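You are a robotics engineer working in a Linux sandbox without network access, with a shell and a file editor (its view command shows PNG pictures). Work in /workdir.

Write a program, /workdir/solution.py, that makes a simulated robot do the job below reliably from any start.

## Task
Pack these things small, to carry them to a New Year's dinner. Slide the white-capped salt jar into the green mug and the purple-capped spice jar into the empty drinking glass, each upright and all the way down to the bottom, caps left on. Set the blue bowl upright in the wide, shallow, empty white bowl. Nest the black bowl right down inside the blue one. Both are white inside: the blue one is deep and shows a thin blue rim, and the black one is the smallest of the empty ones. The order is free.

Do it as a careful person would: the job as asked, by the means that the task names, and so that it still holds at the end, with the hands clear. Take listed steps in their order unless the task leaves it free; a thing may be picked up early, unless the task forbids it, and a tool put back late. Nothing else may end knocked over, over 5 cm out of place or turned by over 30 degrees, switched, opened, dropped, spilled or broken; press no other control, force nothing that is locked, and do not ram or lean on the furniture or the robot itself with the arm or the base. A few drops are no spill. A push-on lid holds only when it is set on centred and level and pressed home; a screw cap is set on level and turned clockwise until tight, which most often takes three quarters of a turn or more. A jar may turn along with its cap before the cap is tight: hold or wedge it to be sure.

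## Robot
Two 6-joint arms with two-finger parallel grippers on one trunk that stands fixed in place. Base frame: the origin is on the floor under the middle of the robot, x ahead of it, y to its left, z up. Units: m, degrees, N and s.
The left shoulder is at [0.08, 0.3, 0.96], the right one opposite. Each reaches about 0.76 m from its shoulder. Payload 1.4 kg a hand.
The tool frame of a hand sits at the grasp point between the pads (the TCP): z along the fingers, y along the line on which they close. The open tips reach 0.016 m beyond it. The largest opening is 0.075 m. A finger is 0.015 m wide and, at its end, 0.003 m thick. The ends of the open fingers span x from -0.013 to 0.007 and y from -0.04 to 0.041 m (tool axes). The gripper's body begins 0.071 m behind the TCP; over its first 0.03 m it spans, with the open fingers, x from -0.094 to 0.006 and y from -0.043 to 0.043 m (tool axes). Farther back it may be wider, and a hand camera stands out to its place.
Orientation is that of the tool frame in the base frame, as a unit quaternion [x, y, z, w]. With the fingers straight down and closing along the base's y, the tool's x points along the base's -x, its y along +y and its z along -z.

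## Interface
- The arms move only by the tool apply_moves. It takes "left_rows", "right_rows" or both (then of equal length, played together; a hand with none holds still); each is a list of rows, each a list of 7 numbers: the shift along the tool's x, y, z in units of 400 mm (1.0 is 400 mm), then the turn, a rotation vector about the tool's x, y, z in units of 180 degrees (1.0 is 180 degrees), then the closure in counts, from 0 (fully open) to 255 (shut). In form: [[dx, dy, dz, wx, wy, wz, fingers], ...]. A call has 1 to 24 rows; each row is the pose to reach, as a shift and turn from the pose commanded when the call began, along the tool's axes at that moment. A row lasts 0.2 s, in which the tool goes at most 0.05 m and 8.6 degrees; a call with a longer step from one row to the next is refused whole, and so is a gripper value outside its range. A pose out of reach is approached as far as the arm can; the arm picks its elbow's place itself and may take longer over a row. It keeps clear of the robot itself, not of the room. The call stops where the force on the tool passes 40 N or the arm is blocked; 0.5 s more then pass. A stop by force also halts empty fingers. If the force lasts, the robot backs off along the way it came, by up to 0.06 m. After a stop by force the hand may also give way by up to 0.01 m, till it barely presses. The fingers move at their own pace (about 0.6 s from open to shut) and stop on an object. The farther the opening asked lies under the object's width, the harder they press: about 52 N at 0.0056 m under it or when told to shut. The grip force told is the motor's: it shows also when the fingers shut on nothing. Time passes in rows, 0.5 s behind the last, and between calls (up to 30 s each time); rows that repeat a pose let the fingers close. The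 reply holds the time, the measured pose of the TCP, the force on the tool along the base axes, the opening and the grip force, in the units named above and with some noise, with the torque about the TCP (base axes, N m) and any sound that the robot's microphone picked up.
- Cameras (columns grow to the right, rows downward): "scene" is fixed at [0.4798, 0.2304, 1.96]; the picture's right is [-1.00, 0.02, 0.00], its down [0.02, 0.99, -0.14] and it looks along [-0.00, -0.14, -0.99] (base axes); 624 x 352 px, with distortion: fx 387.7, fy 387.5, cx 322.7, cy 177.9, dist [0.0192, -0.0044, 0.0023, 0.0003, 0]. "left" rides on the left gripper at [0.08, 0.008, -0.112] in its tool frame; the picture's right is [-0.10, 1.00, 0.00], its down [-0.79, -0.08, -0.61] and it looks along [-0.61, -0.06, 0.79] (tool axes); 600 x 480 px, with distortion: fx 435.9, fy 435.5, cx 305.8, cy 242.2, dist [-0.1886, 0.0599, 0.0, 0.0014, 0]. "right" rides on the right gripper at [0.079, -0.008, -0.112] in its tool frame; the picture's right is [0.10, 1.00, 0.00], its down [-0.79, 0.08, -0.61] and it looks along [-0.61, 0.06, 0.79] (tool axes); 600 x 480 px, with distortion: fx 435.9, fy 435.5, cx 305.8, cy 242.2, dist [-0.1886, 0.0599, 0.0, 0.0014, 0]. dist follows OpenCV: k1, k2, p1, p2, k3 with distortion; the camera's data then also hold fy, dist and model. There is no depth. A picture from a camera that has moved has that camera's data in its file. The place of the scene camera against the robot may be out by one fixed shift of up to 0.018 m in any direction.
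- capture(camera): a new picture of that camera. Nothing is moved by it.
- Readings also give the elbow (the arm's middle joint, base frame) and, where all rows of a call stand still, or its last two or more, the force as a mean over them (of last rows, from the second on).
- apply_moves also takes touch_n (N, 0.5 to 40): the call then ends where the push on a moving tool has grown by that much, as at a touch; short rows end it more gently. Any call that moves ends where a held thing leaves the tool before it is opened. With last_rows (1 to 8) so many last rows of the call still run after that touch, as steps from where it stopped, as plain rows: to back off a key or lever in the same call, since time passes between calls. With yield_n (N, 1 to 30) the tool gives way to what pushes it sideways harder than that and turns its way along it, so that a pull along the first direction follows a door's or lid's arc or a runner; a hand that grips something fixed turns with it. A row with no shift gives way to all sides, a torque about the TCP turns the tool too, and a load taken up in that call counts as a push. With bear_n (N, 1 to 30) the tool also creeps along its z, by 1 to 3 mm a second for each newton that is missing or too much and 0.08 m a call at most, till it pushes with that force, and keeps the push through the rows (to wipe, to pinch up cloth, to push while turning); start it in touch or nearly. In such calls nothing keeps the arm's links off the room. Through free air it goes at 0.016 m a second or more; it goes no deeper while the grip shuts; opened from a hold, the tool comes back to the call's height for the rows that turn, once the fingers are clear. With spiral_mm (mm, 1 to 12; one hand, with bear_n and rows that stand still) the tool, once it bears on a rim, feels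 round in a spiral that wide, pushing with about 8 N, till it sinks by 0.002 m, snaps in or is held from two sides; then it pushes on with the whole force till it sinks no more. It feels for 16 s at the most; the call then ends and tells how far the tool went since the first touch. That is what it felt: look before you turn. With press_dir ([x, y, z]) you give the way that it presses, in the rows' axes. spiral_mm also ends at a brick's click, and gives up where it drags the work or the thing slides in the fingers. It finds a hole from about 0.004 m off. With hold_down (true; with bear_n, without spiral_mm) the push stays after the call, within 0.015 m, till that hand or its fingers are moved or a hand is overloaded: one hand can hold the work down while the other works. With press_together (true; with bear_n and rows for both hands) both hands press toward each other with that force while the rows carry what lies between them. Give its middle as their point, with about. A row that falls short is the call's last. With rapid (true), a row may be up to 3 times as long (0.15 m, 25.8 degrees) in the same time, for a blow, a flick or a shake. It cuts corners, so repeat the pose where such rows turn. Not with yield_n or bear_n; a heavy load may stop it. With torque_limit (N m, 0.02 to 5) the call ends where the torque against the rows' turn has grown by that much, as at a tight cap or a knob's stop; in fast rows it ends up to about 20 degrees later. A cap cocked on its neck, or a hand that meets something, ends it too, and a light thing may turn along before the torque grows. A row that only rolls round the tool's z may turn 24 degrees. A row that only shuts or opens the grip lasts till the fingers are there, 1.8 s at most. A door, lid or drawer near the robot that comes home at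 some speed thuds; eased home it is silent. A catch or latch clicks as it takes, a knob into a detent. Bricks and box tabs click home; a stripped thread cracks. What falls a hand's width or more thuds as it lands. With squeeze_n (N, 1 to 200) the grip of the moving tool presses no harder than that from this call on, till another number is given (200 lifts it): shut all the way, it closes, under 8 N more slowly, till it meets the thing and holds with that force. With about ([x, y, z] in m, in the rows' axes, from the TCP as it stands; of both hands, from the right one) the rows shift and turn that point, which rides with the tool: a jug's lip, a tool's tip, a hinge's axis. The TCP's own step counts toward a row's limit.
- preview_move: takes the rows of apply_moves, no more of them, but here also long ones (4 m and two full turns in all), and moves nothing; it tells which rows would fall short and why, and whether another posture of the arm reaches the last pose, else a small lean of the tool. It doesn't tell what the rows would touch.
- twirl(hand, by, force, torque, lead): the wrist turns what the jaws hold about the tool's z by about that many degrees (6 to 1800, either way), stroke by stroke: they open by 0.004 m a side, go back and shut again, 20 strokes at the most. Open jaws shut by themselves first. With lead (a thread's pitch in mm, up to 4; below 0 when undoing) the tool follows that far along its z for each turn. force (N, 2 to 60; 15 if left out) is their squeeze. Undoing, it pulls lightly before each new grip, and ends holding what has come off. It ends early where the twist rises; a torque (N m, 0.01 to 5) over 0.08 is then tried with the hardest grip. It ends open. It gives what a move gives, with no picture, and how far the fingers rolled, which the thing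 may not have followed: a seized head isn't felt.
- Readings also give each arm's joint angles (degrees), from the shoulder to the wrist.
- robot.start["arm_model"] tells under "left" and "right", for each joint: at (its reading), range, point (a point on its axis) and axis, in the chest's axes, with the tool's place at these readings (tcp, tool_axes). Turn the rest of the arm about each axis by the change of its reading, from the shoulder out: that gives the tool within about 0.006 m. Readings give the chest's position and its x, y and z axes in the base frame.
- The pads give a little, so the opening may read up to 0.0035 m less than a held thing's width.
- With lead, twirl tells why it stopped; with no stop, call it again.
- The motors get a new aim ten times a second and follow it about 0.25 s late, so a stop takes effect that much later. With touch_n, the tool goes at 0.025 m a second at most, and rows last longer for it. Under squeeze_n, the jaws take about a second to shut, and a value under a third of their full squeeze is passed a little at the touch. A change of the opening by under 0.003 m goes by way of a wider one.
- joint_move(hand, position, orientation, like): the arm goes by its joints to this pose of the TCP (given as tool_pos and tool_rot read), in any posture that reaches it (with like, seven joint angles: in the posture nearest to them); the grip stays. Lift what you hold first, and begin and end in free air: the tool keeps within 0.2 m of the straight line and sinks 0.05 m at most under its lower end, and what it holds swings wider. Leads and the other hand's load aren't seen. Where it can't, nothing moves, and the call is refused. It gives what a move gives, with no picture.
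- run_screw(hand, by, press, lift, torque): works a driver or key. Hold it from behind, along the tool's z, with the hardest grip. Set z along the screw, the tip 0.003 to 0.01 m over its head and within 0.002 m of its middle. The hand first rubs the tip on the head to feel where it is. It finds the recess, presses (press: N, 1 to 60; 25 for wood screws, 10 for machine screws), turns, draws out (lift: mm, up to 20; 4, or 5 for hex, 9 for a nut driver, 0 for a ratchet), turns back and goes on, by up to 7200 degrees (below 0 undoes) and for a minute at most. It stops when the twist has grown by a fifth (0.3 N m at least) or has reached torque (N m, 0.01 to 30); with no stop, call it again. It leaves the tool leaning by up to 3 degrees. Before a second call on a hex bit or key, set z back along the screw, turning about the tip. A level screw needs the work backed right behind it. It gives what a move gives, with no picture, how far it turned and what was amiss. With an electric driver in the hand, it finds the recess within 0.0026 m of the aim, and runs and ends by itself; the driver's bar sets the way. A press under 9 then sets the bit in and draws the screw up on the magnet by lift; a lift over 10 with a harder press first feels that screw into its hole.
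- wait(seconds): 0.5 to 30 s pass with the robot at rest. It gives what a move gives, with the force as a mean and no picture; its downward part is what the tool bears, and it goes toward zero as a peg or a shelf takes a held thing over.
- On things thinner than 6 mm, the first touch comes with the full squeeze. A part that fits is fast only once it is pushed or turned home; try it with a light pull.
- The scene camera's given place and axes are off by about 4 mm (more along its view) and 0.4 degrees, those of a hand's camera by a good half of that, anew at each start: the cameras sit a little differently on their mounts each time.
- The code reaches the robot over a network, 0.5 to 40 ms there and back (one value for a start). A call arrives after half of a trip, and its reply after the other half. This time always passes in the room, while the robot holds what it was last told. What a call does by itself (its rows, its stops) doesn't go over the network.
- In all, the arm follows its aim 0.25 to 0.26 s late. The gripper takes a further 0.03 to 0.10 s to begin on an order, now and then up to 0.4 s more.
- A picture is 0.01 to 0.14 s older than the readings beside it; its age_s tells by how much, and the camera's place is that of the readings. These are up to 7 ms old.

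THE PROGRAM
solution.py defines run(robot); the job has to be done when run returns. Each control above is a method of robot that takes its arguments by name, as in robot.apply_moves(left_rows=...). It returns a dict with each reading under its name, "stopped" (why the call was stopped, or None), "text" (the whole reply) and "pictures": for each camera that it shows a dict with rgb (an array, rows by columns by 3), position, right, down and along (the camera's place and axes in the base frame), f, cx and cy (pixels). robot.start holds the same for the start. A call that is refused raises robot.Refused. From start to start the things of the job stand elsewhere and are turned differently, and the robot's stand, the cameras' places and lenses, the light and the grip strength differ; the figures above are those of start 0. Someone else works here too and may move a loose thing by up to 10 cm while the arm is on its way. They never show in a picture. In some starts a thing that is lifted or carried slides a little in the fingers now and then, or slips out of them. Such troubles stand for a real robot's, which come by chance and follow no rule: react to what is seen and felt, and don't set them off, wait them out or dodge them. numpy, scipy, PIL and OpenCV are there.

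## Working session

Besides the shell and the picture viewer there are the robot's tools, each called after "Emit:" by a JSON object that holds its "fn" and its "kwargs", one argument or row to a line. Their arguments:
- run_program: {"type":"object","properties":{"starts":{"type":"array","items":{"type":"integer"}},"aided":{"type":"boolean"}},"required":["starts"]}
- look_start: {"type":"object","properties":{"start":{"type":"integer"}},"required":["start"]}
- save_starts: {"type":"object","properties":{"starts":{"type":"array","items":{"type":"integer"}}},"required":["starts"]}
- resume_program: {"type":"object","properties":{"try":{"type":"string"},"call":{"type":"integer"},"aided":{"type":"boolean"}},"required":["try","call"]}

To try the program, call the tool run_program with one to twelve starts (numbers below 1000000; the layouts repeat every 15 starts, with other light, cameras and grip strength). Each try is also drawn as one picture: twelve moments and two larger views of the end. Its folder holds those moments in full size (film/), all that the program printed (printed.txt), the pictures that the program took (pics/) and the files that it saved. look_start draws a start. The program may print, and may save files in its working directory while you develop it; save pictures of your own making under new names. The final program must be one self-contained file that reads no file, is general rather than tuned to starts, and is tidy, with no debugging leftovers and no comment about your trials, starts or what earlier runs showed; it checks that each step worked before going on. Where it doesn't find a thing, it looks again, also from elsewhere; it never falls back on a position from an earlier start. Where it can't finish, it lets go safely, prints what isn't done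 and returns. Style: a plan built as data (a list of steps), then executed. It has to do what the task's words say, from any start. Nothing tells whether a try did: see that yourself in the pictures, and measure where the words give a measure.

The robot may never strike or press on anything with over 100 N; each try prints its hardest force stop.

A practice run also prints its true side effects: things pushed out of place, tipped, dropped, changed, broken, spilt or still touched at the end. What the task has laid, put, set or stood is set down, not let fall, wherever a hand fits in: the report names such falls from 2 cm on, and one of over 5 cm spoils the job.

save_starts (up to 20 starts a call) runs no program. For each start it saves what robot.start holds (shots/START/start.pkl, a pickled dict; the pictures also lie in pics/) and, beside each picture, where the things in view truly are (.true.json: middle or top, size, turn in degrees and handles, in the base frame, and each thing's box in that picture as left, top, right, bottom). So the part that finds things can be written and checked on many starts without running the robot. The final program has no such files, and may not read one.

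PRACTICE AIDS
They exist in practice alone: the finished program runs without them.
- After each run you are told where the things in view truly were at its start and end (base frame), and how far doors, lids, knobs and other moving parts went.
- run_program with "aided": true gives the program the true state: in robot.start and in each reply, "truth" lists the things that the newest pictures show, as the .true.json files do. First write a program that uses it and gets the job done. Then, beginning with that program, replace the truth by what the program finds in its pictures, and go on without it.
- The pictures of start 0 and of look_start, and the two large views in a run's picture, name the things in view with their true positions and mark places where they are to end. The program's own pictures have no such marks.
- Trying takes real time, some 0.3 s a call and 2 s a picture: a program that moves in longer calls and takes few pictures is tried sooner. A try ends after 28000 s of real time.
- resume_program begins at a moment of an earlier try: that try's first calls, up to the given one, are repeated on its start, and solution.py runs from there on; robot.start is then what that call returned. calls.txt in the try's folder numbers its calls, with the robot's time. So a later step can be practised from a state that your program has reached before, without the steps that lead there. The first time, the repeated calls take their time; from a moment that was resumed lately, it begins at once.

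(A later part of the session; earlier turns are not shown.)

```bash
cd /workdir && cat src/p3_hand.py src/p4_room.py
```

```text
# ------------------------------------------------------------------- hands

def along_lines(corners, spacing):
    """Evenly spaced rows between one corner and the next; the first three columns are places."""
    corners = np.array(corners, float)
    return np.vstack([np.linspace(a, b, int(np.linalg.norm(b[:3] - a[:3]) / spacing) + 2)
                      for a, b in zip(corners, corners[1:])])


# A finger's edges from tip to root, as (x, distance behind the pad's face, z) in tool axes.
FINGER_FRONT = [(.007, 0, .016), (.007, 0, -.06)]
FINGER_OUTSIDE = [(.007, .0024, .016), (.007, .007, -.011), (.007, .0237, -.052)]
FINGER_BACK = [(-.005, 0, .016), (-.05, .003, -.029), (-.08, .003, -.06)]

# The rest of a hand, as lines of balls (x, y, z, radius) in tool axes.
HAND_LINES = [
    [(.085, -.006, -.118, .015), (.085, .006, -.118, .015)],
    [(.07, 0, -.115, .008), (.01, 0, -.115, .008)],
    [(.004, -.045, -.073, .002), (.004, .045, -.073, .002), (-.092, .045, -.073, .002),
     (-.092, -.045, -.073, .002), (.004, -.045, -.073, .002), (.004, -.05, -.1, .002),
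     (.004, .05, -.1, .002), (-.092, .05, -.1, .002), (-.092, -.05, -.1, .002)],
    [(-.043, 0, -.12, .036), (-.043, 0, -.24, .04)],
]
LINK_RADIUS = 0.042
# How far friction lets each joint trail its command, to either side.
PLAY = np.radians([0.2, 0.5, 0.35, 0.35, 0.3, 0.2])
CUBE = np.array([(x, y, z) for x in (-1, 1) for y in (-1, 1) for z in (-1, 1)])


def finger_edge(corners, opening, side):
    return np.array(corners) * [1, side, 1] + [0, side * opening / 2, 0]


def finger_points(opening, side, spacing):
    return np.vstack([along_lines(finger_edge(corners, opening, side), spacing)
                      for corners in (FINGER_FRONT, FINGER_OUTSIDE, FINGER_BACK)])


class Fingers:
    """The outline of a hand's own open fingers, in tool axes."""

    pose = Pose(np.zeros(3), np.eye(3))

    def samples(self, view):
        for side in (1, -1):
            for corners, inward in ((FINGER_OUTSIDE, -side), (FINGER_BACK[:2], side)):
                line = finger_edge(corners, FULL_OPENING, side)
                for a, b in zip(line, line[1:]):
                    points = a + np.linspace(0.15, 0.85, 20)[:, None] * (b - a)
                    yield Samples(DARK, points, unit(b - a) + 0 * points, [0, inward, 0] + 0 * points)


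def eased(count):
    """Shares of a way, one for each row, that begin and end gently."""
    steps = np.minimum(np.minimum(np.arange(count) + 1, count - np.arange(count)), 3)
    return np.cumsum(steps) / steps.sum()


class Hand:
    """One arm with its gripper and camera.

    Its poses are real ones. They differ from the readings by errors: six joint offsets, a shift
    of the arm's base, and a shift and a turn of the hand. The joints are soft: they trail their
    command by lead, through friction, and by sag, through load.
    """

    def __init__(self, robot, side):
        self.robot, self.side = robot, side
        self.outward = 1 if side == "left" else -1
        self.chain = Chain(robot.start["arm_model"][side], np.array(robot.start["chest position"]))
        self.errors = np.zeros(15)
        self.note(robot.start)
        self.mount = self.reading.inverse().times(View(robot.start["pictures"][side]).pose)
        self.lead = self.sag = self.empty_sag = np.zeros(6)
        self.closure = 0
        # The held thing, its pose in tool axes, and the look of a jar when it was taken.
        self.held = self.grip = self.imprint = None
        # The poses by which the hand gets out of a narrow place.
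        self.way_out = []

    def note(self, reply):
        self.reading = Pose(np.array(reply[self.side + "_tool_pos"]),
                            Rotation.from_quat(reply[self.side + "_tool_rot"]).as_matrix())
        self.opening = reply[self.side + "_grip_width"]

    def real(self, reading):
        pose = self.chain.place(self.chain.joints(reading)[0] + self.errors[:6])[0]
        return pose.shifted(self.errors[6:9]).times(Pose(self.errors[9:12], turn(self.errors[12:])))

    def on_chain(self, pose):
        """A real pose without the errors of base and hand."""
        return pose.shifted(-self.errors[6:9]).times(Pose(self.errors[9:12], turn(self.errors[12:])).inverse())

    def reading_at(self, pose):
        return self.chain.place(self.chain.joints(self.on_chain(pose))[0] - self.errors[:6])[0]

    def spare(self, poses):
        """What is left of the arm's reach at these poses."""
        return self.chain.spare(self.on_chain(poses), self.errors[:6])

    def reaches(self, path):
        """Whether the arm can follow a close row of poses without a jump of its joints."""
        steps = np.diff(self.chain.joints(self.on_chain(path))[0], axis=0)
        return np.abs(steps).max() < 0.6 and self.spare(path).min() > min(0, self.spare(self.pose) - 0.001)

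    @property
    def pose(self):
        return self.real(self.reading)

    def error_slopes(self, reading):
        """How the camera's pose at this reading changes with each of the errors."""
        pose, points, axes = self.chain.place(self.chain.joints(reading)[0] + self.errors[:6])
        camera = pose.times(self.mount).p
        return np.hstack([swing(camera, points, axes), slide(np.eye(3)),
                          slide(pose.R.T), swing(camera, pose.p, pose.R.T)])

    def bearing(self, point):
        return heading_of(point - self.chain.base)

    def balls(self, poses):
        """Centres and radii of balls that stand for hand and forearm, without the fingers."""
        hand = np.vstack([along_lines(line, 0.03) for line in HAND_LINES])
        joints = self.chain.place(self.chain.joints(poses)[0])[1]
        forearm = [joints[..., 3, :] + share * (joints[..., 2, :] - joints[..., 3, :]) for share in (0, 0.25)]
        return (np.concatenate([poses.to_base(hand[:, :3]), np.stack(forearm, -2)], -2),
                np.r_[hand[:, 3], [LINK_RADIUS] * len(forearm)])

    def cover(self, view, own=False):
        """Leaves out of a view what this arm covers; own tells that it is the hand's own view."""
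        pose = self.pose
        for side in (1, -1):
            view.hide(pose.to_base(finger_points(self.opening, side, 0.01)), 6 if own else 2)
        if own:
            view.free[int(0.76 * len(view.free)):] = 0
            return
        lines = [along_lines(line, 1.0) for line in HAND_LINES]
        parts = [(pose.to_base(line[:, :3]), line[:, 3].max() + 0.004) for line in lines]
        _, joints, axes = self.chain.place(self.chain.joints(pose)[0])
        parts += [(joints[index:index + 2], LINK_RADIUS) for index in range(4)]
        parts.append((joints[4:5] + 0.055 * axes[4], 0.035))
        for centres, radius in parts:
            view.hide((centres[:, None] + radius * CUBE).reshape(-1, 3), 2)

    def play(self, rows, **options):
        """Sends rows of (shift, turn) in the tool's axes."""
        rows = [[*(row[:3] / 0.4), *(row[3:] / np.pi), self.closure] for row in rows]
        try:
            reply = self.robot.apply_moves(**{self.side + "_rows": rows}, **options)
        except self.robot.Refused as refusal:
            raise Trouble(f"the {self.side} arm's move was refused: {refusal}") from refusal
        self.note(reply)
        if self.held:
            self.held.pose = self.pose.times(self.grip)
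        if reply["stopped"]:
            self.lead = self.sag = np.zeros(6)
            raise Trouble(f"the {self.side} arm was stopped: {reply['stopped']}")

    def commands(self, path, sag):
        """The poses to command for a path, along which the joints' sag changes to this one."""
        angles = self.chain.joints(row_of([self.reading, self.reading_at(path.at(slice(1, None)))]))[0]
        leads = [self.lead]
        for step in np.diff(angles, axis=0):
            leads.append(np.clip(leads[-1] + 4 * step, -PLAY, PLAY))
        return self.chain.place(angles + leads + np.linspace(self.sag, sag, len(angles)))[0]

    def follow(self, path, speed, unloading=False):
        """Goes along a close row of poses, which begins where the hand is, at about this speed.

        When unloading, the arm ceases on the way to bear what it holds.
        """
        if not self.reaches(path):
            raise Trouble(f"the {self.side} arm doesn't reach")
        sag = self.empty_sag if unloading else self.sag
        aims = self.commands(path, sag)
        twists = aims.at(slice(-1)).twist_to(aims.at(slice(1, None)))
        rows = np.maximum(np.linalg.norm(twists[:, :3], axis=1) / 0.2 / speed,
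                          np.linalg.norm(twists[:, 3:], axis=1) / np.radians(min(7.5, 1 + 35 * speed)))
        marks = np.r_[0, np.cumsum(rows + 1e-6)]
        calls = int(marks[-1] / 21) + 1
        start = aims.at(0)
        for part in range(calls):
            length = marks[-1] / calls
            places = np.interp(length * (part + eased(int(length) + 3)), marks, np.arange(len(marks)))
            index = np.minimum(places.astype(int), len(twists) - 1)
            poses = aims.at(index).twisted((places - index)[:, None] * twists[index])
            shifts = start.twist_to(poses)
            self.play(np.hstack([shifts[:, :3] @ start.R, shifts[:, 3:] @ start.R]))
            start = poses.at(-1)
        trail = self.chain.joints(start)[0] - self.chain.joints(self.reading)[0]
        self.lead = np.clip(trail - sag, -PLAY, PLAY)
        self.sag = trail - self.lead

    def through(self, *poses, speed=0.06, unloading=False):
        self.follow(straight([self.pose, *poses]), speed, unloading)

    def settle(self, goal, within=0.0025):
        """Goes to a goal in free air, and corrects for the soft joints."""
        for _ in range(3):
            if not self.pose.near(goal, within):
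                self.through(goal)

    def set_down(self, goal):
        """Lowers what the hand holds onto a support, and takes the strain out of the arm."""
        self.through(goal.shifted(-0.005 * UP), speed=0.025, unloading=True)
        self.through(self.pose, speed=0.025, unloading=True)

    def back_out(self):
        """Leaves a narrow place by the way it came."""
        poses, self.way_out = self.way_out, []
        if poses:
            self.through(*poses, speed=0.05)
            self.settle(poses[-1], 0.006)

    def set_opening(self, opening, **options):
        self.closure = float(np.clip(255 * (1 - opening / FULL_OPENING), 0, 255))
        self.play(np.zeros((2, 6)), **options)


# ---------------------------------------------------------------- the room

JOB_THINGS = ("white", "blue", "black", "mug", "glass", "salt", "spice")

# How uncertain the scene camera and a hand's errors are at first, and from one pose to the next.
SCENE_SPREAD = spread(.011, .011, .011, .008, .008, .008)
FIRST_ERRORS = spread(*[.035] * 6, *[.008] * 3, *[.002] * 3, *[.004] * 3)
LATER_ERRORS = spread(*[.003] * 6, *[.001] * 3, *[.0003] * 3, *[.001] * 3)
SINGLE_VIEW = spread(.0012, .0012, .0012, .003, .003, .003)
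MOUNT_SPREAD = spread(.002, .002, .002, .003, .003, .003)

# How far a thing may be from where it was thought to be.
ON_COUNTER = spread(.02, .02, .0005, .002, .002, .001)
SETTLED = spread(.0015, .0015, .0005, .002, .002, .001)
IN_CONTAINER = spread(.01, .01, .001, .02, .02, .001)
# How far a held thing may have slid and turned, in tool axes.
JAR_SLACK = np.array([.002, .001, .002, .03, .05, .03])
BOWL_SLACK = np.array([.003, .003, .003, .08, .08, .08])

# A view with the hand that took it (None for the scene camera) and that hand's reading.
Shot = namedtuple("Shot", "view hand reading")


def floor_of(container):
    return container.foot + container.shape.floor * UP


class Room:
    """The hands, the things on the counter, and the cameras that tell where they are."""

    def __init__(self, robot):
        self.robot = robot
        self.hands = [Hand(robot, side) for side in ("left", "right")]
        self.scene_pose = View(robot.start["pictures"]["scene"]).pose
        self.things = {}
        self.handle = None
        self.edge = None
        self.bowl_places = []
        # The views of the latest look, and the things that were not where the pictures were searched.
        self.views = []
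        self.unseen = set()

    def shoot(self, hand=None):
        """A new picture from a hand's camera or the scene camera."""
        camera = hand.side if hand else "scene"
        view = View(self.robot.capture(camera=camera)["pictures"][camera])
        view.pose = view.guess = hand.pose.times(hand.mount) if hand else self.scene_pose
        for other in self.hands:
            other.cover(view, own=other is hand)
        view.solids = [thing for thing in self.things.values() if thing.name != "glass"]
        return Shot(view, hand, hand and hand.reading)

    def adjust(self, shots, scene_spread, error_spread, things, thing_spreads, reaches):
        """Fits the things, the scene camera's pose and the hands' errors to the shots."""
        prior = block_diag(scene_spread, error_spread, error_spread)
        slopes = np.zeros((len(shots), 6, len(prior)))
        for slope, (view, hand, reading) in zip(slopes, shots):
            if hand:
                first = 6 + len(hand.errors) * self.hands.index(hand)
                slope[:, first:first + len(hand.errors)] = hand.error_slopes(reading)
                view.guess = hand.real(reading).times(hand.mount)
            else:
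                slope[:, :6] = np.eye(6)
                view.guess = self.scene_pose
        slopes = np.vstack(slopes)
        views = [shot.view for shot in shots]
        own = block_diag(*[SINGLE_VIEW if shot.hand else STILL for shot in shots])
        view_spread = slopes @ prior @ slopes.T + own
        fit(views, view_spread, things, thing_spreads, reaches)
        twists = np.concatenate([view.guess.twist_to(view.pose) for view in views])
        change = prior @ slopes.T @ np.linalg.solve(view_spread, twists)
        self.scene_pose = self.scene_pose.twisted(change[:6])
        for hand, part in zip(self.hands, np.split(change[6:], 2)):
            hand.errors += part

    def find_things(self):
        """Finds the things in a scene picture; returns the names of those that are missing."""
        self.things = {}
        view = self.shoot().view
        for name in JOB_THINGS + ("pepper",):
            near = self.things["salt"].foot if name == "pepper" and "salt" in self.things else None
            thing = find(view, name, self.things.values(), near)
            if thing:
                self.things[name] = thing
        things = list(self.things.values())
        fit([view], STILL, things, [ON_COUNTER] * len(things), (4, 3, 2))
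        self.find_handle(view)
        if things:
            self.edge = counter_edge(view, things)
        self.bowl_places = [copy(self.things[name]) for name in ("blue", "black") if name in self.things]
        return [name for name in JOB_THINGS if name not in self.things]

    def find_handle(self, view):
        if "mug" in self.things:
            self.handle = handle_of(view, self.things["mug"])

    def fit_mount(self, hand, views):
        """Finds how the hand's camera sits from the outline of its open fingers."""
        bare = [copy(view) for view in views]
        for view in bare:
            view.free, view.solids = np.ones_like(view.free), []
            view.pose = view.guess = hand.mount
        shared = np.kron(np.ones((len(bare),) * 2), MOUNT_SPREAD) + np.kron(np.eye(len(bare)), STILL)
        fit(bare, shared, [Fingers()], [STILL], (14, 8, 4, 3))
        hand.mount = bare[0].pose

    def calibrate(self, shots):
        """Finds the errors of arms and scene camera from shots of the things as they stand."""
        scene = self.shoot()
        moved = self.track(scene.view)
        things = [thing for name, thing in self.things.items() if name in JOB_THINGS and name not in moved]
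        shots = [scene] + shots
        for hand in self.hands:
            self.fit_mount(hand, [shot.view for shot in shots if shot.hand is hand])
        for view, hand, reading in shots:
            if hand:
                view.guess = hand.real(reading).times(hand.mount)
                aim_roughly(view, things)
                fit([view], spread(.015, .015, .015, .06, .06, .06), things, [STILL] * len(things), (12, 8, 6, 4))
        for reaches in ((6, 4, 3), (3, 2, 2)):
            self.adjust(shots, SCENE_SPREAD, FIRST_ERRORS, things, [ON_COUNTER] * len(things), reaches)
        rest = [thing for thing in self.things.values() if thing not in things]
        scene.view.guess = scene.view.pose
        fit([scene.view], STILL, rest, [ON_COUNTER] * len(rest), (8, 5, 3, 2))
        self.find_handle(scene.view)
        self.edge = counter_edge(scene.view, list(self.things.values()))

    def loose_things(self):
        held = [hand.held for hand in self.hands]
        return [thing for thing in self.things.values() if thing not in held]

    def seen_things(self):
        return [thing for thing in self.loose_things() if thing.name not in self.unseen]

    def container_of(self, thing):
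        """The innermost other thing whose hollow holds this one's foot."""
        return min((other for other in self.seen_things() if other.holds(thing)),
                   key=lambda other: other.radius, default=None)

    def places_to_try(self, view, thing):
        """Feet at which a thing that has moved may be, with their spreads."""
        yield thing.foot, IN_CONTAINER if self.container_of(thing) else ON_COUNTER
        others = [other for other in self.seen_things() if other is not thing and not thing.holds(other)]
        found = find(view, thing.name, others, thing.foot)
        if found:
            yield found.foot, ON_COUNTER
        for other in others:
            if not other.is_jar and other.radius > thing.radius:
                yield floor_of(other), IN_CONTAINER

    def follow_thing(self, view, thing):
        """Puts a thing where the view shows it clearly better than at its last place."""
        support = view.support(thing)
        for foot, foot_spread in self.places_to_try(view, thing):
            if thing.name in self.unseen or np.linalg.norm(foot - thing.foot) < 0.15:
                trial = Thing.standing(thing.name, foot)
                fit([view], STILL, [trial], [foot_spread], (5, 3, 2))
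                if view.support(trial).beats(support):
                    thing.pose = trial.pose
                    return

    def track(self, view):
        """Follows the things in a scene view; returns the names of those that have moved."""
        moved = set()
        for thing in self.loose_things():
            if not view.support(thing).confirms:
                before = thing.foot
                self.follow_thing(view, thing)
                if np.linalg.norm(thing.foot - before) > 0.01:
                    moved.add(thing.name)
            if view.support(thing).confirms:
                self.unseen.discard(thing.name)
        if "mug" in moved:
            self.find_handle(view)
        return moved

    def find_grip(self, hand):
        """Finds from the latest views how the held thing lies in the hand."""
        thing, tool = hand.held, hand.pose
        if thing.is_jar:
            score, slack, enough = partial(hand.imprint.likeness, self.views[-1]), JAR_SLACK, 0.75
        else:
            score, slack, enough = edge_score(self.views, thing), BOWL_SLACK, 0.4
        for widen in (1, 2.5):
            found, merit = search(score, tool, thing.pose, widen * slack, 0.03 * widen)
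            axes = found.R if thing.is_jar else turn_onto(thing.axis, found.R[:, 2]) @ thing.pose.R
            thing.pose = Pose(found.p, axes)
            if merit > enough:
                break
        hand.grip = tool.inverse().times(thing.pose)

    def look(self, hand=None, watched=None):
        """Brings the things up to date from the scene camera, and with a hand's camera that hand too.

        The hand's camera may deny only the watched thing. Returns the names of those that have moved.
        """
        shots = [self.shoot()] + ([self.shoot(hand)] if hand else [])
        self.views = [shot.view for shot in shots]
        if hand and hand.held:
            self.find_grip(hand)
        moved = self.track(self.views[0])
        things = self.seen_things()
        spreads = [IN_CONTAINER / 25 if self.container_of(thing) else SETTLED for thing in things]
        self.adjust(shots, STILL, LATER_ERRORS, things, spreads, (10, 6, 4, 3) if hand else (3, 2))
        if hand and hand.held:
            hand.held.pose = hand.pose.times(hand.grip)
        for thing in self.loose_things():
            supports = [view.support(thing) for view in self.views]
            if any(support.confirms for support in supports):
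                self.unseen.discard(thing.name)
            elif supports[0].denies or (thing is watched and supports[-1].denies):
                self.unseen.add(thing.name)
        return moved

    def obstacles(self):
        return list(self.things.values()) + ([self.handle] if self.handle else [])

    def clearance(self, points, radii, leave_out):
        """The least gap, over the last axis but one, between balls and the counter or a thing."""
        above, before = points[..., 2] - COUNTER, self.edge - points[..., 0]
        gaps = np.where((above > 0) & (before > 0), np.hypot(above, before), np.maximum(above, before)) - radii
        for thing in self.obstacles():
            if thing.name not in leave_out:
                reach = np.hypot(thing.radius, thing.height / 2) + radii + 0.05
                near = np.linalg.norm(points - (thing.foot + thing.top) / 2, axis=-1) < reach
                gaps[near] = np.minimum(gaps[near], thing.distance(points[near]) - (radii + 0 * gaps)[near])
        return np.minimum(gaps.min(-1), 0.05)

    def hand_clearance(self, hand, poses, opening, absent=(), touched=()):
        """The hand's least gap at each pose; its fingers may come near what is touched."""
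        fingers = np.vstack([finger_points(opening, side, 0.025) for side in (1, -1)])
        return np.minimum(self.clearance(*hand.balls(poses), absent),
                          self.clearance(poses.to_base(fingers), 0.0, (*absent, *touched)))

    def free_spots(self, thing):
        """Places for the thing on the counter where a bowl once stood and nothing stands now."""
        spots = []
        for bowl in self.bowl_places:
            for ahead in np.arange(self.edge + thing.shape.outline[0][0] + 0.025, bowl.foot[0] + 0.06, 0.045):
                for aside in (-0.045, 0.0, 0.045):
                    spot = np.array([ahead, bowl.foot[1] + aside, COUNTER])
                    skin = spot + thing.skin() + 0.05 * UP * (thing.skin()[:, 2:] == 0)
                    if (np.linalg.norm(spot - bowl.foot) < bowl.radius + 0.01
                            and self.clearance(skin, 0.0, [thing.name]) > 0.02):
                        spots.append(spot)
        return spots

    @contextmanager
    def supposing(self, things):
        """Has the room hold these things for a while in place of the real ones."""
        real = self.things
        self.things = {**real, **{thing.name: thing for thing in things}}
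        try:
            yield
        finally:
            self.things = real
```

```bash
cd /workdir && cat src/p5_plan.py
```

```text
# ---------------------------------------------------------------- planning

def arched_paths(hand, goal):
    """Paths by the joints to the goal, ever more arched by the shoulder."""
    start, end = (hand.chain.joints(hand.on_chain(pose))[0] for pose in (hand.pose, goal))
    shares = np.linspace(0, 1, int(np.abs(end - start).max() / 0.03) + 21)
    farthest_back = min(np.radians(-25), start[1], end[1])
    for arch in np.radians([0, 4, 8, 13, 19, 26]):
        for steep in (2.5, 6):
            rise = np.minimum(steep * np.minimum(shares, 1 - shares), 1)
            onward = shares if steep < 3 else np.clip(1.2 * shares - 0.1, 0, 1)
            angles = start + onward[:, None] * (end - start)
            angles[:, 1] = np.maximum(angles[:, 1] - arch * np.sin(rise * np.pi / 2), farthest_back)
            yield hand.real(hand.chain.place(angles - hand.errors[:6])[0])


def levelled(hand, path):
    """The path turned so that the held thing is upright, except near its ends."""
    axes = path.R @ hand.grip.R[:, 2]
    shares = np.linspace(0, 1, len(axes))[:, None]
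    wanted = UP + (axes[0] - UP) * np.maximum(1 - 3 * shares, 0) + (axes[-1] - UP) * np.maximum(2 * shares - 1, 0)
    return Pose(path.p, turn_onto(axes, unit(wanted)) @ path.R)


def gaps_at(room, hand, poses):
    """The clearance of the hand, with what it holds, at each pose."""
    if not hand.held:
        return room.hand_clearance(hand, poses, hand.opening)
    absent = [hand.held.name]
    return np.minimum(room.hand_clearance(hand, poses, hand.opening, absent),
                      room.clearance(poses.times(hand.grip).to_base(hand.held.skin()), 0.0, absent))


def gaps_wanted(room, hand, path, gap):
    """The gap to keep at each pose of a path, which is less near ends that are in a narrow place."""
    first, last = gaps_at(room, hand, path.at([0, -1]))
    from_start, to_end = (np.linalg.norm(path.p - path.p[index], axis=1) for index in (0, -1))
    return np.minimum(gap, np.minimum(first + 0.2 * from_start, last + 0.2 * to_end) - 0.002)


def lowered(room, hand, path, gap):
    """The path brought as low as the gap allows, so that a thing which slips doesn't fall far."""
    step = 0.008
    heights = path.p[[0, -1], 2].min() + np.arange(0, 0.18, step)[:, None]
    grid = Pose(flat(path.p) + heights[..., None] * UP, path.R + 0 * heights[..., None, None])
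    tight = gaps_at(room, hand, grid) < gaps_wanted(room, hand, path, gap)
    needed = np.where(tight, heights + step, heights[0]).max(0)
    needed[[0, -1]] = path.p[[0, -1], 2]
    apart = np.linalg.norm(flat(path.p[:, None] - path.p), axis=-1)
    low = Pose(flat(path.p) + (needed - 1.5 * apart).max(1)[:, None] * UP, path.R)
    return straight([path.at(0), *(low.at(index) for index in range(len(needed))), path.at(-1)])


def route(room, hand, goal, gap):
    """A path to the goal within the arm's reach that keeps the gap, or nearly."""
    paths = list(arched_paths(hand, goal))
    if hand.held:
        paths[:0] = [lowered(room, hand, path, gap + 0.002) for path in (levelled(hand, paths[0]), paths[0])]
    options = []
    for path in paths:
        if hand.reaches(path):
            lack = np.max(gaps_wanted(room, hand, path, gap) - gaps_at(room, hand, path))
            if lack <= 0.002:
                return path
            options.append((lack, path))
    lack, path = min(options, key=lambda option: option[0], default=(gap, None))
    if lack > gap / 2:
        raise Trouble(f"the {hand.side} arm finds no clear way")
    return path


def viewpoint(room, hand, point, pitch, roll, swerve):
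    """A pose from which the hand's camera sees the point past its fingers, or None."""
    sight = unit(np.array([-0.32, 0.0, 1.0]))
    for extra in np.radians([0, 5, 10, 15]):
        for distance in (0.33, 0.38, 0.29):
            R = tool_axes(hand.bearing(point) + swerve, pitch + extra, roll)
            pose = Pose(point - R @ (distance * sight + hand.mount.p), R)
            if hand.spare(pose) > 0.012 and room.hand_clearance(hand, pose, FULL_OPENING) > 0.04:
                return pose
    return None


# How far the fingers reach down a cap or a bowl's wall, the range of openings that a good grip
# has, and an opening that frees the thing.
Grasp = namedtuple("Grasp", "depth widths release")
GRASPS = {
    "blue": Grasp(.029, (.0025, .02), .04),
    "black": Grasp(.018, (.0015, .008), .013),
    "salt": Grasp(.013, (.046, .058), .06),
    "spice": Grasp(.015, (.032, .044), .046),
}
# Pairs of leans in degrees, at the top and at the bottom of a way down. They lengthen the reach.
JAR_LEANS = [(0, 0), (4, 0), (8, 0), (12, 0), (12, 2), (14, 4)]
BOWL_LEANS = [(0, 0), (10, 0), (20, 0), (30, 0)]
# The merit of a way is the least of its spare reach and its clearance.
ENOUGH = 0.008
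PLENTY = 0.025

# A way is a row of tool poses from above down to where a thing rests.
Way = namedtuple("Way", "merit poses")
# A move takes a thing by a hold, which is the tool's pose in the thing's axes, to a foot point.
Move = namedtuple("Move", "merit hand hold foot container")


def wall_slope(bowl):
    """The angle from upright of the part of a bowl's wall that is gripped."""
    radii, heights = np.array(bowl.shape.outline).T
    depth = GRASPS[bowl.name].depth
    return np.arctan2(bowl.radius - np.interp(bowl.height - depth, heights, radii), depth)


def holds(thing):
    """All holds on a thing: a jar by its cap at any pitch, a bowl by its rim at a few slants."""
    depth = GRASPS[thing.name].depth
    if thing.is_jar:
        R = tool_axes(0.0, np.radians(np.arange(36, 92, 3)))
        return Pose((thing.height - depth) * UP - R @ [0.007, 0, 0.008], R)
    slope = wall_slope(thing)
    slants = np.radians([0, 22, 45] * 2)
    R = tool_axes(0.0, slope, np.radians([90] * 3 + [-90] * 3)) @ turn(-slants[:, None] * [0, 1, 0])
    half_depths = (depth - 0.006 * np.sin(slants))[:, None] / 2
    mid_finger = np.radians(22.5)
    pads = [0.001, 0, 0.016] - half_depths / np.cos(slants - mid_finger)[:, None] * [
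        np.sin(mid_finger), 0, np.cos(mid_finger)]
    on_wall = [0.002 - thing.radius, 0, thing.height] + half_depths * tool_axes(0.0, slope)[:, 2]
    return Pose(on_wall - (R @ pads[..., None])[..., 0], R)


def hang(thing, hold, container):
    """How far above a container's floor a jar still is when the fingers meet the rim."""
    if not (container and thing.is_jar):
        return 0.0
    points = hold.to_base(finger_points(2 * thing.radius, 1, 0.002))
    over_rim = np.hypot(points[..., 0], points[..., 1]) > container.radius - 0.006
    below = container.height - container.shape.floor - points[..., 2]
    return np.max(below * over_rim)


def way_down(room, hand, hold, thing, container=None, picking=False, staying=False):
    """The best way for a hand to come down, with this hold, to a thing at rest.

    When staying, it is the way that turns the hand least.
    """
    depth = container.height - container.shape.floor if container else 0.0
    low = 0.0 if picking else hang(thing, hold, container)
    rises = np.linspace(max(depth + 0.025, 0.05 if thing.is_jar else 0.065), low, 4)
    leans = np.radians(JAR_LEANS if thing.is_jar else BOWL_LEANS)
    lean = np.linspace(leans[:, 0], leans[:, 1], len(rises), axis=-1)
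    bearing = hand.bearing(thing.foot)
    tipping = turn(-lean.reshape(-1, 1) * level(bearing + np.pi / 2)).reshape(*lean.shape, 3, 3)
    pivots = np.maximum(depth - rises, 0)[:, None] / 2 * UP
    feet = thing.foot + rises[:, None] * UP + pivots - (tipping @ pivots[..., None])[..., 0]
    swerves = np.radians(np.arange(-180, 180, 7.5))
    resting = turn_onto(UP, thing.axis)
    if staying:
        present = hand.pose.R @ hold.R.T
        ahead = resting.T @ turn_onto(present[:, 2], thing.axis) @ present
    else:
        ahead = turn((bearing - heading_of(hold.R[:, 2])) * UP)
    spun = (resting @ turn(swerves[:, None] * UP) @ ahead)[:, None, None]
    poses = Pose(feet, tipping @ spun).times(hold)
    poses = Pose(poses.p.reshape(-1, len(rises), 3), poses.R.reshape(-1, len(rises), 3, 3))
    cost = ((0.04 if staying else 0.001) * np.abs(swerves)[:, None] + leans @ [0.012, 0.04]).ravel() + 0.03 * low
    merit = np.minimum(hand.spare(poses).min(1), PLENTY)
    usable = merit > 0
    if usable.any():
        opening = FULL_OPENING if picking else GRASPS[thing.name].release
        own = [thing.name]
        gaps = room.hand_clearance(hand, poses.at(usable), opening, [] if picking else own,
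                                   own + ([container.name, "handle", "white"] if container else []))
        merit[usable] = np.minimum(merit[usable], gaps.min(1))
    best = np.argmax(np.where(merit < ENOUGH, 4 * merit - 0.03, merit) - cost)
    return Way(merit[best] if merit[best] < ENOUGH else max(merit[best] - cost[best], ENOUGH), poses.at(best))


def merits(room, thing, container=None, picking=False):
    """The merit of the best way down to a thing at rest, for each hand and each hold."""
    every = holds(thing)
    return np.array([[way_down(room, hand, every.at(index), thing, container, picking).merit
                      for index in range(len(every.p))] for hand in room.hands])


def best_move(room, placed, container, picks, places):
    merit = np.minimum(picks, places)
    hand, index = np.unravel_index(np.argmax(merit + 0.05 * (picks + places)), merit.shape)
    return Move(merit[hand, index], room.hands[hand], holds(placed).at(index), placed.foot, container)


def next_move(room, thing, container):
    """The move that brings a thing into its container, or else to a spot from which one does."""
    packed = Thing.standing(thing.name, floor_of(container))
    picks = merits(room, thing, room.container_of(thing), picking=True)
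    places = merits(room, packed, container)
    move = best_move(room, packed, container, picks, places)
    if move.merit >= ENOUGH + 0.002 or min(picks.max(), places.max()) < ENOUGH:
        return move
    for spot in room.free_spots(thing):
        moved = Thing.standing(thing.name, spot)
        first = best_move(room, moved, None, picks, merits(room, moved))
        if first.merit > move.merit:
            with room.supposing([moved]):
                second = np.minimum(merits(room, moved, picking=True), places).max()
            relay = first._replace(merit=min(first.merit, second))
            move = max(move, relay, key=lambda option: option.merit + 0.003 * bool(option.container))
    return move
```

```bash
cd /workdir && cat src/p6_job.py; cat dev/harness.py dev/hooks.py dev/build.py
```

```text
# ------------------------------------------------------------------ skills

CARRYING_SPEED = 0.12
FREE_SPEED = 0.2


def by_joints(hand, goal):
    start, end = (hand.chain.joints(pose)[0] for pose in (hand.reading, hand.reading_at(goal)))
    hand.follow(hand.real(hand.chain.place(np.linspace(start, end, 30))[0]), FREE_SPEED)


def rise(hand):
    """Brings a hand up from in front of the counter, keeping back from its edge."""
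    back = hand.pose.shifted([-0.03, 0, 0.02])
    hand.through(back, back.shifted(0.115 * UP), speed=FREE_SPEED)
    place = np.array([0.33, hand.pose.p[1], 1.16])
    by_joints(hand, Pose(place, tool_axes(hand.bearing(place), np.radians(32))))


def parking(hand):
    """A pose beside the counter's working area, out of the scene camera's way."""
    return Pose(np.array([0.22, 0.46 * hand.outward, 1.16]), tool_axes(hand.outward * np.pi / 4, np.pi / 4))


def travel(room, hand, goal, gap=0.035):
    hand.follow(route(room, hand, goal, gap), CARRYING_SPEED if hand.held else FREE_SPEED)


def park(room, hand):
    if not hand.pose.near(parking(hand), 0.04):
        travel(room, hand, parking(hand))


def go_to_view(room, hand, point, pitch, roll=0, swerve=0):
    """Brings a hand to where its camera sees the point, with angles in degrees; tells whether it could."""
    pose = viewpoint(room, hand, point, *np.radians([pitch, hand.outward * roll, hand.outward * swerve]))
    if pose:
        travel(room, hand, pose)
        hand.play(np.zeros((2, 6)))
    return bool(pose)


# What each hand looks at to find its errors: the nearest of some things, with pitch, roll and swerve.
SURVEY = [(("blue", "black"), 25, 0, 0), (("white",), 30, 80, 0), (("salt", "spice"), 50, 0, 20),
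          (("mug",), 55, 0, -20), (("white",), 30, -80, 0), (("white",), 40, 0, 0)]


def survey(room):
    """Takes pictures of the things with both hands."""
    shots = []
    for hand in room.hands:
        for names, *angles in SURVEY:
            things = [room.things[name] for name in names if name in room.things] or room.things.values()
            thing = min(things, key=lambda thing: np.linalg.norm(thing.foot - hand.chain.base))
            if go_to_view(room, hand, (thing.foot + thing.top) / 2, *angles):
                shots.append(room.shoot(hand))
        park(room, hand)
    return shots


def get_ready(room):
    """Finds the things, and the errors of arms and cameras."""
    for hand in room.hands:
        rise(hand)
        by_joints(hand, parking(hand))
    for _ in range(3):
        if not room.find_things():
            break
    if len(room.things) < 3:
        raise Trouble("too few of the things are in view")
    room.calibrate(survey(room))


def watch(room, hand, thing):
    """Looks, and gives up the plan if anything has moved or the thing isn't seen."""
    for name in room.look(hand, thing):
        raise Trouble(f"the {SHAPES[name].label} has moved")
    if thing and thing.name in room.unseen:
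        raise Trouble(f"the {thing.shape.label} isn't seen at its place")


def line_up(room, hand, watched, plan):
    """Brings the hand to the top of a way down that is planned anew after each look; returns the way."""
    path = route(room, hand, plan().poses.at(0), 0.02)
    far = np.flatnonzero(np.linalg.norm(path.p - path.p[-1], axis=1) > 0.1)
    if len(far) > 5:
        hand.follow(path.at(slice(far[-1] + 1)), CARRYING_SPEED if hand.held else FREE_SPEED)
        watch(room, hand, watched)
    for looks in range(4):
        way = plan(staying=looks > 0)
        if way.merit < ENOUGH / 4:
            raise Trouble(f"the {hand.side} hand has no room")
        if looks and hand.pose.near(way.poses.at(0), 0.005):
            break
        if not hand.pose.near(way.poses.at(0), 0.02):
            travel(room, hand, way.poses.at(0), 0.02)
        hand.settle(way.poses.at(0), 0.004)
        watch(room, hand, watched)
    return way.poses


def descend(hand, poses):
    """Goes down through poses in short steps, and gives up where the hand is held back."""
    steps = straight([hand.pose, *poses], 0.022, np.radians(8))
    for index in range(1, len(steps.p)):
        hand.way_out.insert(0, steps.at(index - 1))
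        hand.through(steps.at(index), speed=0.04)
        if hand.pose.p[2] > steps.p[index, 2] + 0.011:
            raise Trouble(f"the {hand.side} hand is held back on its way down")


def pick(room, hand, thing, hold):
    """Takes hold of a thing and lifts it a little."""
    hand.set_opening(FULL_OPENING)
    way = line_up(room, hand, thing, partial(way_down, room, hand, hold, thing, room.container_of(thing), True))
    planned = thing.foot
    descend(hand, [way.at(2)])
    watch(room, hand, thing)
    grasp = way.at(3).shifted(thing.foot - planned)
    descend(hand, [grasp])
    hand.settle(grasp, 0.003)
    watch(room, hand, thing)
    grip = room.views[-1].pose.times(hand.mount.inverse()).inverse().times(thing.pose)
    if thing.is_jar:
        hand.imprint = Imprint(room.views[-1], thing)
        grip = grip.shifted(grip.to_base(thing.height * UP[None])[0] * [0, -1, 0])
    hand.empty_sag = hand.sag
    hand.set_opening(0.0, squeeze_n=50)
    low, high = GRASPS[thing.name].widths
    if not low < hand.opening < high:
        raise Trouble(f"the fingers haven't taken the {thing.shape.label} well")
    hand.held, hand.grip = thing, grip
    hand.way_out = [way.at(2), way.at(1)]
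    hand.back_out()
    room.look(hand)


def let_go(hand):
    """Opens the fingers just enough, and draws them off the thing."""
    thing, hand.held = hand.held, None
    hand.set_opening(GRASPS[thing.name].release)
    if not thing.is_jar:
        outward, slope = unit(flat(hand.pose.p - thing.foot)), wall_slope(thing)
        up_the_wall = np.cos(slope) * UP + np.sin(slope) * outward
        hand.way_out = [hand.pose.shifted(0.045 * up_the_wall - 0.002 * outward)]
    hand.back_out()
    hand.set_opening(FULL_OPENING)


def place(room, hand, spot, container):
    """Sets the held thing down in a container, or else on a spot."""
    thing = hand.held

    def at_rest():
        return Thing.standing(thing.name, floor_of(container) if container else spot)

    def plan(staying=False):
        return way_down(room, hand, hand.grip.inverse(), at_rest(), container, staying=staying)

    way = line_up(room, hand, container, plan)
    descend(hand, [way.at(1), way.at(2), way.at(3).shifted(0.012 * UP)])
    hand.set_down(way.at(3))
    thing.pose = Pose(flat(thing.foot) + at_rest().foot[2] * UP, np.eye(3))
    let_go(hand)


def examine(room, hand, thing):
    """Measures from the side how a thing lies in its container."""
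    if go_to_view(room, hand, (thing.foot + thing.top) / 2, 50 if thing.is_jar else 40):
        room.look(hand)
        if not thing.is_jar:
            slack = np.array([.008, .008, .005, .1, .1, .001])
            thing.pose = search(edge_score(room.views, thing), Pose(thing.top, np.eye(3)), thing.pose, slack)[0]
    park(room, hand)
    room.look()


def step_back(room, hand):
    """Brings a hand out of harm's way after a trouble, and looks at the things anew."""
    if hand.held and hand.opening < GRASPS[hand.held.name].widths[0]:
        room.unseen.add(hand.held.name)
        hand.held.pose = Pose(flat(hand.held.foot) + COUNTER * UP, np.eye(3))
        hand.held = None
    if not hand.held:
        hand.set_opening(FULL_OPENING)
    hand.back_out()
    if not hand.held:
        park(room, hand)
    room.look(hand if hand.held else None)


# ----------------------------------------------------------------- the job

# A step puts a thing into a container; it may have to wait for another step.
Step = namedtuple("Step", "thing container after")
BLUE_IN_WHITE = Step("blue", "white", None)
PLAN = [
    Step("spice", "glass", None),
    BLUE_IN_WHITE,
    Step("black", "blue", BLUE_IN_WHITE),
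    Step("salt", "mug", None),
]
PASSES = 2
ATTEMPTS = 5


def is_done(room, step):
    seen = {thing.name: thing for thing in room.seen_things()}
    thing, container = seen.get(step.thing), seen.get(step.container)
    return bool(thing and container and room.container_of(thing) is container
                and thing.tilt < np.radians(8) and thing.foot[2] < floor_of(container)[2] + 0.008)


def carry_out(room, step):
    """Works at a step till it is done, or no way is left."""
    move = None
    for _ in range(ATTEMPTS):
        if is_done(room, step) or {step.thing, step.container} & room.unseen:
            break
        thing, container = room.things[step.thing], room.things[step.container]
        if not (move and move.hand.held):
            move = next_move(room, thing, container)
            if move.merit < ENOUGH:
                break
        try:
            if not move.hand.held:
                pick(room, move.hand, thing, move.hold)
            place(room, move.hand, move.foot, move.container)
            examine(room, move.hand, thing)
        except Trouble as trouble:
            print(f"{thing.shape.label}: {trouble}"[:160])
            step_back(room, move.hand)


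def run(robot):
    room = Room(robot)
    try:
        get_ready(room)
        for step in PLAN * PASSES:
            if not step.after or is_done(room, step.after):
                carry_out(room, step)
    except Trouble as trouble:
        print(f"Giving up: {trouble}")
    for step in PLAN:
        if not is_done(room, step):
            print(f"Not done: the {SHAPES[step.thing].label} isn't in the {SHAPES[step.container].label}.")


# ======================= dev harness (not part of the final program) =======================
import pickle as _pk, time as _tm, traceback as _tb, sys as _sys
_dbgf = open('debug.txt', 'w')
np.set_printoptions(linewidth=220, suppress=True, precision=2)
def dbg(*a): print(*a, file=_dbgf, flush=True)
class _Tap:
    def __init__(s, robot):
        s.r = robot; s.start = robot.start; s.Refused = robot.Refused; s.log = []; s.truth = {}; s.states = []
        s.see(robot.start)
    def see(s, d):
        for t in d.get('truth') or []: s.truth[t['name']] = t
    def __getattr__(s, name):
        f = getattr(s.r, name)
        def call(**kw):
            d = f(**kw); s.log.append((name, kw, {**d, 'pictures': {k: {**p, 'rgb': None} for k, p in (d.get('pictures') or {}).items()}})); s.see(d)
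            if name == 'apply_moves':
                a = 'left' if 'left_rows' in kw else 'right'; r = kw[a + '_rows']
                dbg(f"  #{len(s.log)} {a[0]} n{len(r)} t{d['clock']:.0f} d{np.array(r[-1][:3])*400} p{np.array(d[a+'_tool_pos'])*1e3} F{d[a+'_contact_force']} w{d[a+'_grip_width']*1e3:.1f} g{d[a+'_gripper_force']}",
                    {k: v for k, v in kw.items() if 'rows' not in k and k != 'press_dir'} or '', d['stopped'] or '', d.get('heard') or '')
            elif name != 'capture': dbg(f'  #{len(s.log)}', name, kw)
            return d
        return call
exec(open('/workdir/dev/hooks.py').read())
_run = run
def run(robot):
    global TAP
    TAP = _Tap(robot); t = _tm.process_time()
    try: _run(TAP)
    except Exception: dbg(_tb.format_exc()); print('CRASH', _tb.format_exc()[-400:])
    finally:
        dbg('cpu', _tm.process_time() - t)
        if type(robot).__name__ not in ('Fake', 'Replay'): _pk.dump({'start': robot.start, 'log': TAP.log}, open('log.pkl', 'wb')); _pk.dump(TAP.states, open('cases.pkl', 'wb'))
def _true():
    T=TAP.truth; o={}
    for n,k in(('noodle bowl','blue'),('pasta bowl','white'),('cereal bowl','black'),('tumbler','glass'),('coarse salt jar','salt'),('garlic powder jar','spice'),('mug','mug')):
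        if n in T:
            c=np.array(T[n]['centre'],float)
            if k=='mug': c-=0.018*level(np.radians(T[n]['yaw']))
            o[k]=(c,T[n]['tilt'])
    return o
_MID=dict(blue=.0425,white=.0225,black=.034,glass=.046,salt=.04,spice=.043,mug=.0475)
def report(room,tag,names=None):
    T=_true()
    dbg(tag,' '.join(f"{k}{((t.foot+_MID[k]*t.axis-T[k][0])*1e3).round(1)}" + (f"tilt{np.degrees(t.tilt):.1f}/{T[k][1]}" if T[k][1] or t.tilt>0.01 else '') for k,t in room.things.items() if k in T and (not names or k in names)))
def wrap(owner,name,after=None,before=None):
    f=owner[name] if isinstance(owner,dict) else getattr(owner,name)
    def g(*a,**k):
        if before: before(*a,**k)
        r=f(*a,**k)
        if after: after(r,*a,**k)
        return r
    if isinstance(owner,dict): owner[name]=g
    else: setattr(owner,name,g)
def _cal(r,room,shots):
    report(room,'calibrated')
    for h in room.hands: dbg(h.side,'joints',np.degrees(h.errors[:6]),'base',h.errors[6:9]*1e3,'tip',h.errors[9:12]*1e3,np.degrees(h.errors[12:]),'mount',h.mount.p*1e3)
    for v,h,rd in shots:
        tw=(h.real(rd).times(h.mount) if h else room.scene_pose).twist_to(v.pose)
        dbg(' ',h.side[0] if h else 's',tw[:3]*1e3,np.degrees(tw[3:]),' '.join(f'{k[:3]}{s.found}/{s.shown}' for k,t in room.things.items() for s in [v.support(t)] if s.shown))
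wrap(Room,'calibrate',_cal)
wrap(Room,'find_things',lambda r,room:(report(room,'found'),dbg('missing',r,'edge',room.edge)))
def _before_look(room,hand=None,*a):
    room._p0=hand.pose if hand else None; room._g0=hand.grip if hand and hand.held else None
def _sup(room): return ' || '.join(' '.join(f'{k[:3]}{s.found}/{s.shown}' for k,t in room.things.items() for s in [v.support(t)] if s.shown>9) for v in room.views)
def _draw(room,tag=''):
    for h,v in enumerate(room.views):
        im=v.rgb.copy(); im[v.free==0]=im[v.free==0]*0.7+[50,0,0]; sc=1 if h else 2
        im=cv2.resize(im.clip(0,255).astype(np.uint8),None,fx=sc,fy=sc,interpolation=cv2.INTER_CUBIC)
        for t in room.things.values():
            for e in t.samples(v):
                px,n=v.edge_pixels(e); of,f=v.edge_offsets(e.cue,px,n,3); f&=np.abs(of)<1.3
                for p,ok in zip(px[v.shows(px)],f[v.shows(px)]): cv2.circle(im,tuple(((p+.5)*sc-.5).round().astype(int).tolist()),1,(0,255,0) if ok else (255,0,0),-1)
        if not h:
            c=((v.project(np.mean([t.foot for t in room.things.values()],0))+.5)*sc).astype(int); im=cv2.getRectSubPix(im,(600,480),tuple(map(float,c)))
        cv2.imwrite(f"look{len(TAP.log):03d}{'h' if h else 's'}{tag}.jpg",im[...,::-1],[1,80])
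_CUR=[]
def _look(r,room,hand=None,*a):
    o=''
    if hand:
        tw=room._p0.twist_to(hand.pose); o+=f' hand {(tw[:3]*1e3).round(1)}'
        if room._g0: tw=room._g0.twist_to(hand.grip); o+=f' grip {(tw[:3]*1e3).round(1)} {np.degrees(tw[3:]).round(1)} {getattr(room,"_sc","")}'
    report(room,f'LOOK {r or ""} {"UNSEEN "+str(room.unseen) if room.unseen else ""}{o}',_CUR+list(r)); dbg('      ',_sup(room)); _draw(room)
    TAP.states.append(dict(call=len(TAP.log),side=hand and hand.side,scene=tuple(room.scene_pose),edge=room.edge,things={k:tuple(t.pose) for k,t in room.things.items()},truth=_true(),unseen=set(room.unseen),handle=room.handle and tuple(room.handle.pose),
        hands={h.side:dict(errors=h.errors.copy(),mount=tuple(h.mount),reading=tuple(h.reading),opening=h.opening,held=h.held and h.held.name,grip=h.grip and tuple(h.grip)) for h in room.hands}))
wrap(Room,'look',_look,_before_look)
def _grip(r,room,hand):
    sc=partial(hand.imprint.likeness,room.views[-1]) if hand.held.is_jar else edge_score(room.views,hand.held); room._sc=f'score {sc(row_of([hand.held.pose]),0.001)[0]:.2f}'
wrap(Room,'find_grip',_grip)
def _miss(h,goal): tw=h.pose.twist_to(goal); return f'{(tw[:3]*1e3).round(1)} {np.degrees(tw[3:]).round(1)} sag {np.degrees(h.sag).round(1)}'
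wrap(Hand,'settle',lambda r,h,goal,*a:dbg('    settled',_miss(h,goal)))
wrap(Hand,'through',lambda r,h,*p,**k:dbg('       miss',_miss(h,p[-1])))
wrap(Hand,'set_down',lambda r,h,goal:dbg('    SET DOWN',_miss(h,goal),'foot',(h.held.foot*1e3).round(1),'tilt',np.degrees(h.held.tilt).round(1),'true',_true().get(h.held.name)))
wrap(globals(),'next_move',lambda m,room,t,c:(_CUR.__setitem__(slice(None),[t.name,c.name]),dbg('MOVE',t.name,m.hand.side,'merit',round(m.merit*1e3),'pitch',np.degrees(np.arccos(-m.hold.R[2,2])).round(),m.container and m.container.name,m.foot)))
for _n in('pick','place','let_go','examine','step_back'): wrap(globals(),_n,before=lambda *a,_n=_n:dbg('==',_n,*( [repr(_sys.exc_info()[1])[:200]] if _n=='step_back' else [])))
wrap(globals(),'examine',lambda r,room,h,t:(report(room,'EXAMINED',_CUR),dbg('   foot',(t.foot*1e3).round(1),'tilt',np.degrees(t.tilt).round(1),'in',getattr(room.container_of(t),'name',None))))
def _route(p,room,hand,goal,gap):
    if hand.held: T=p.times(hand.grip); dbg('    route foot z',((T.p[::max(len(T.p)//8,1),2]-COUNTER)*1e3).round(),'tilt',np.degrees(np.arccos(T.R[::max(len(T.p)//8,1),2,2].clip(-1,1))).round())
wrap(globals(),'route',_route)
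import glob,sys
s=''.join(open(f).read() for f in sorted(glob.glob('/workdir/src/p*.py')))
for a in sys.argv[1:]:
    if a.endswith('.py'): s+='\n'+open('/workdir/dev/'+a).read()
if 'final' not in sys.argv: s+=open('/workdir/dev/harness.py').read().replace("exec(open('/workdir/dev/hooks.py').read())",open('/workdir/dev/hooks.py').read())
open('/workdir/solution.py','w').write(s); print(len(s.splitlines()),'lines')
```

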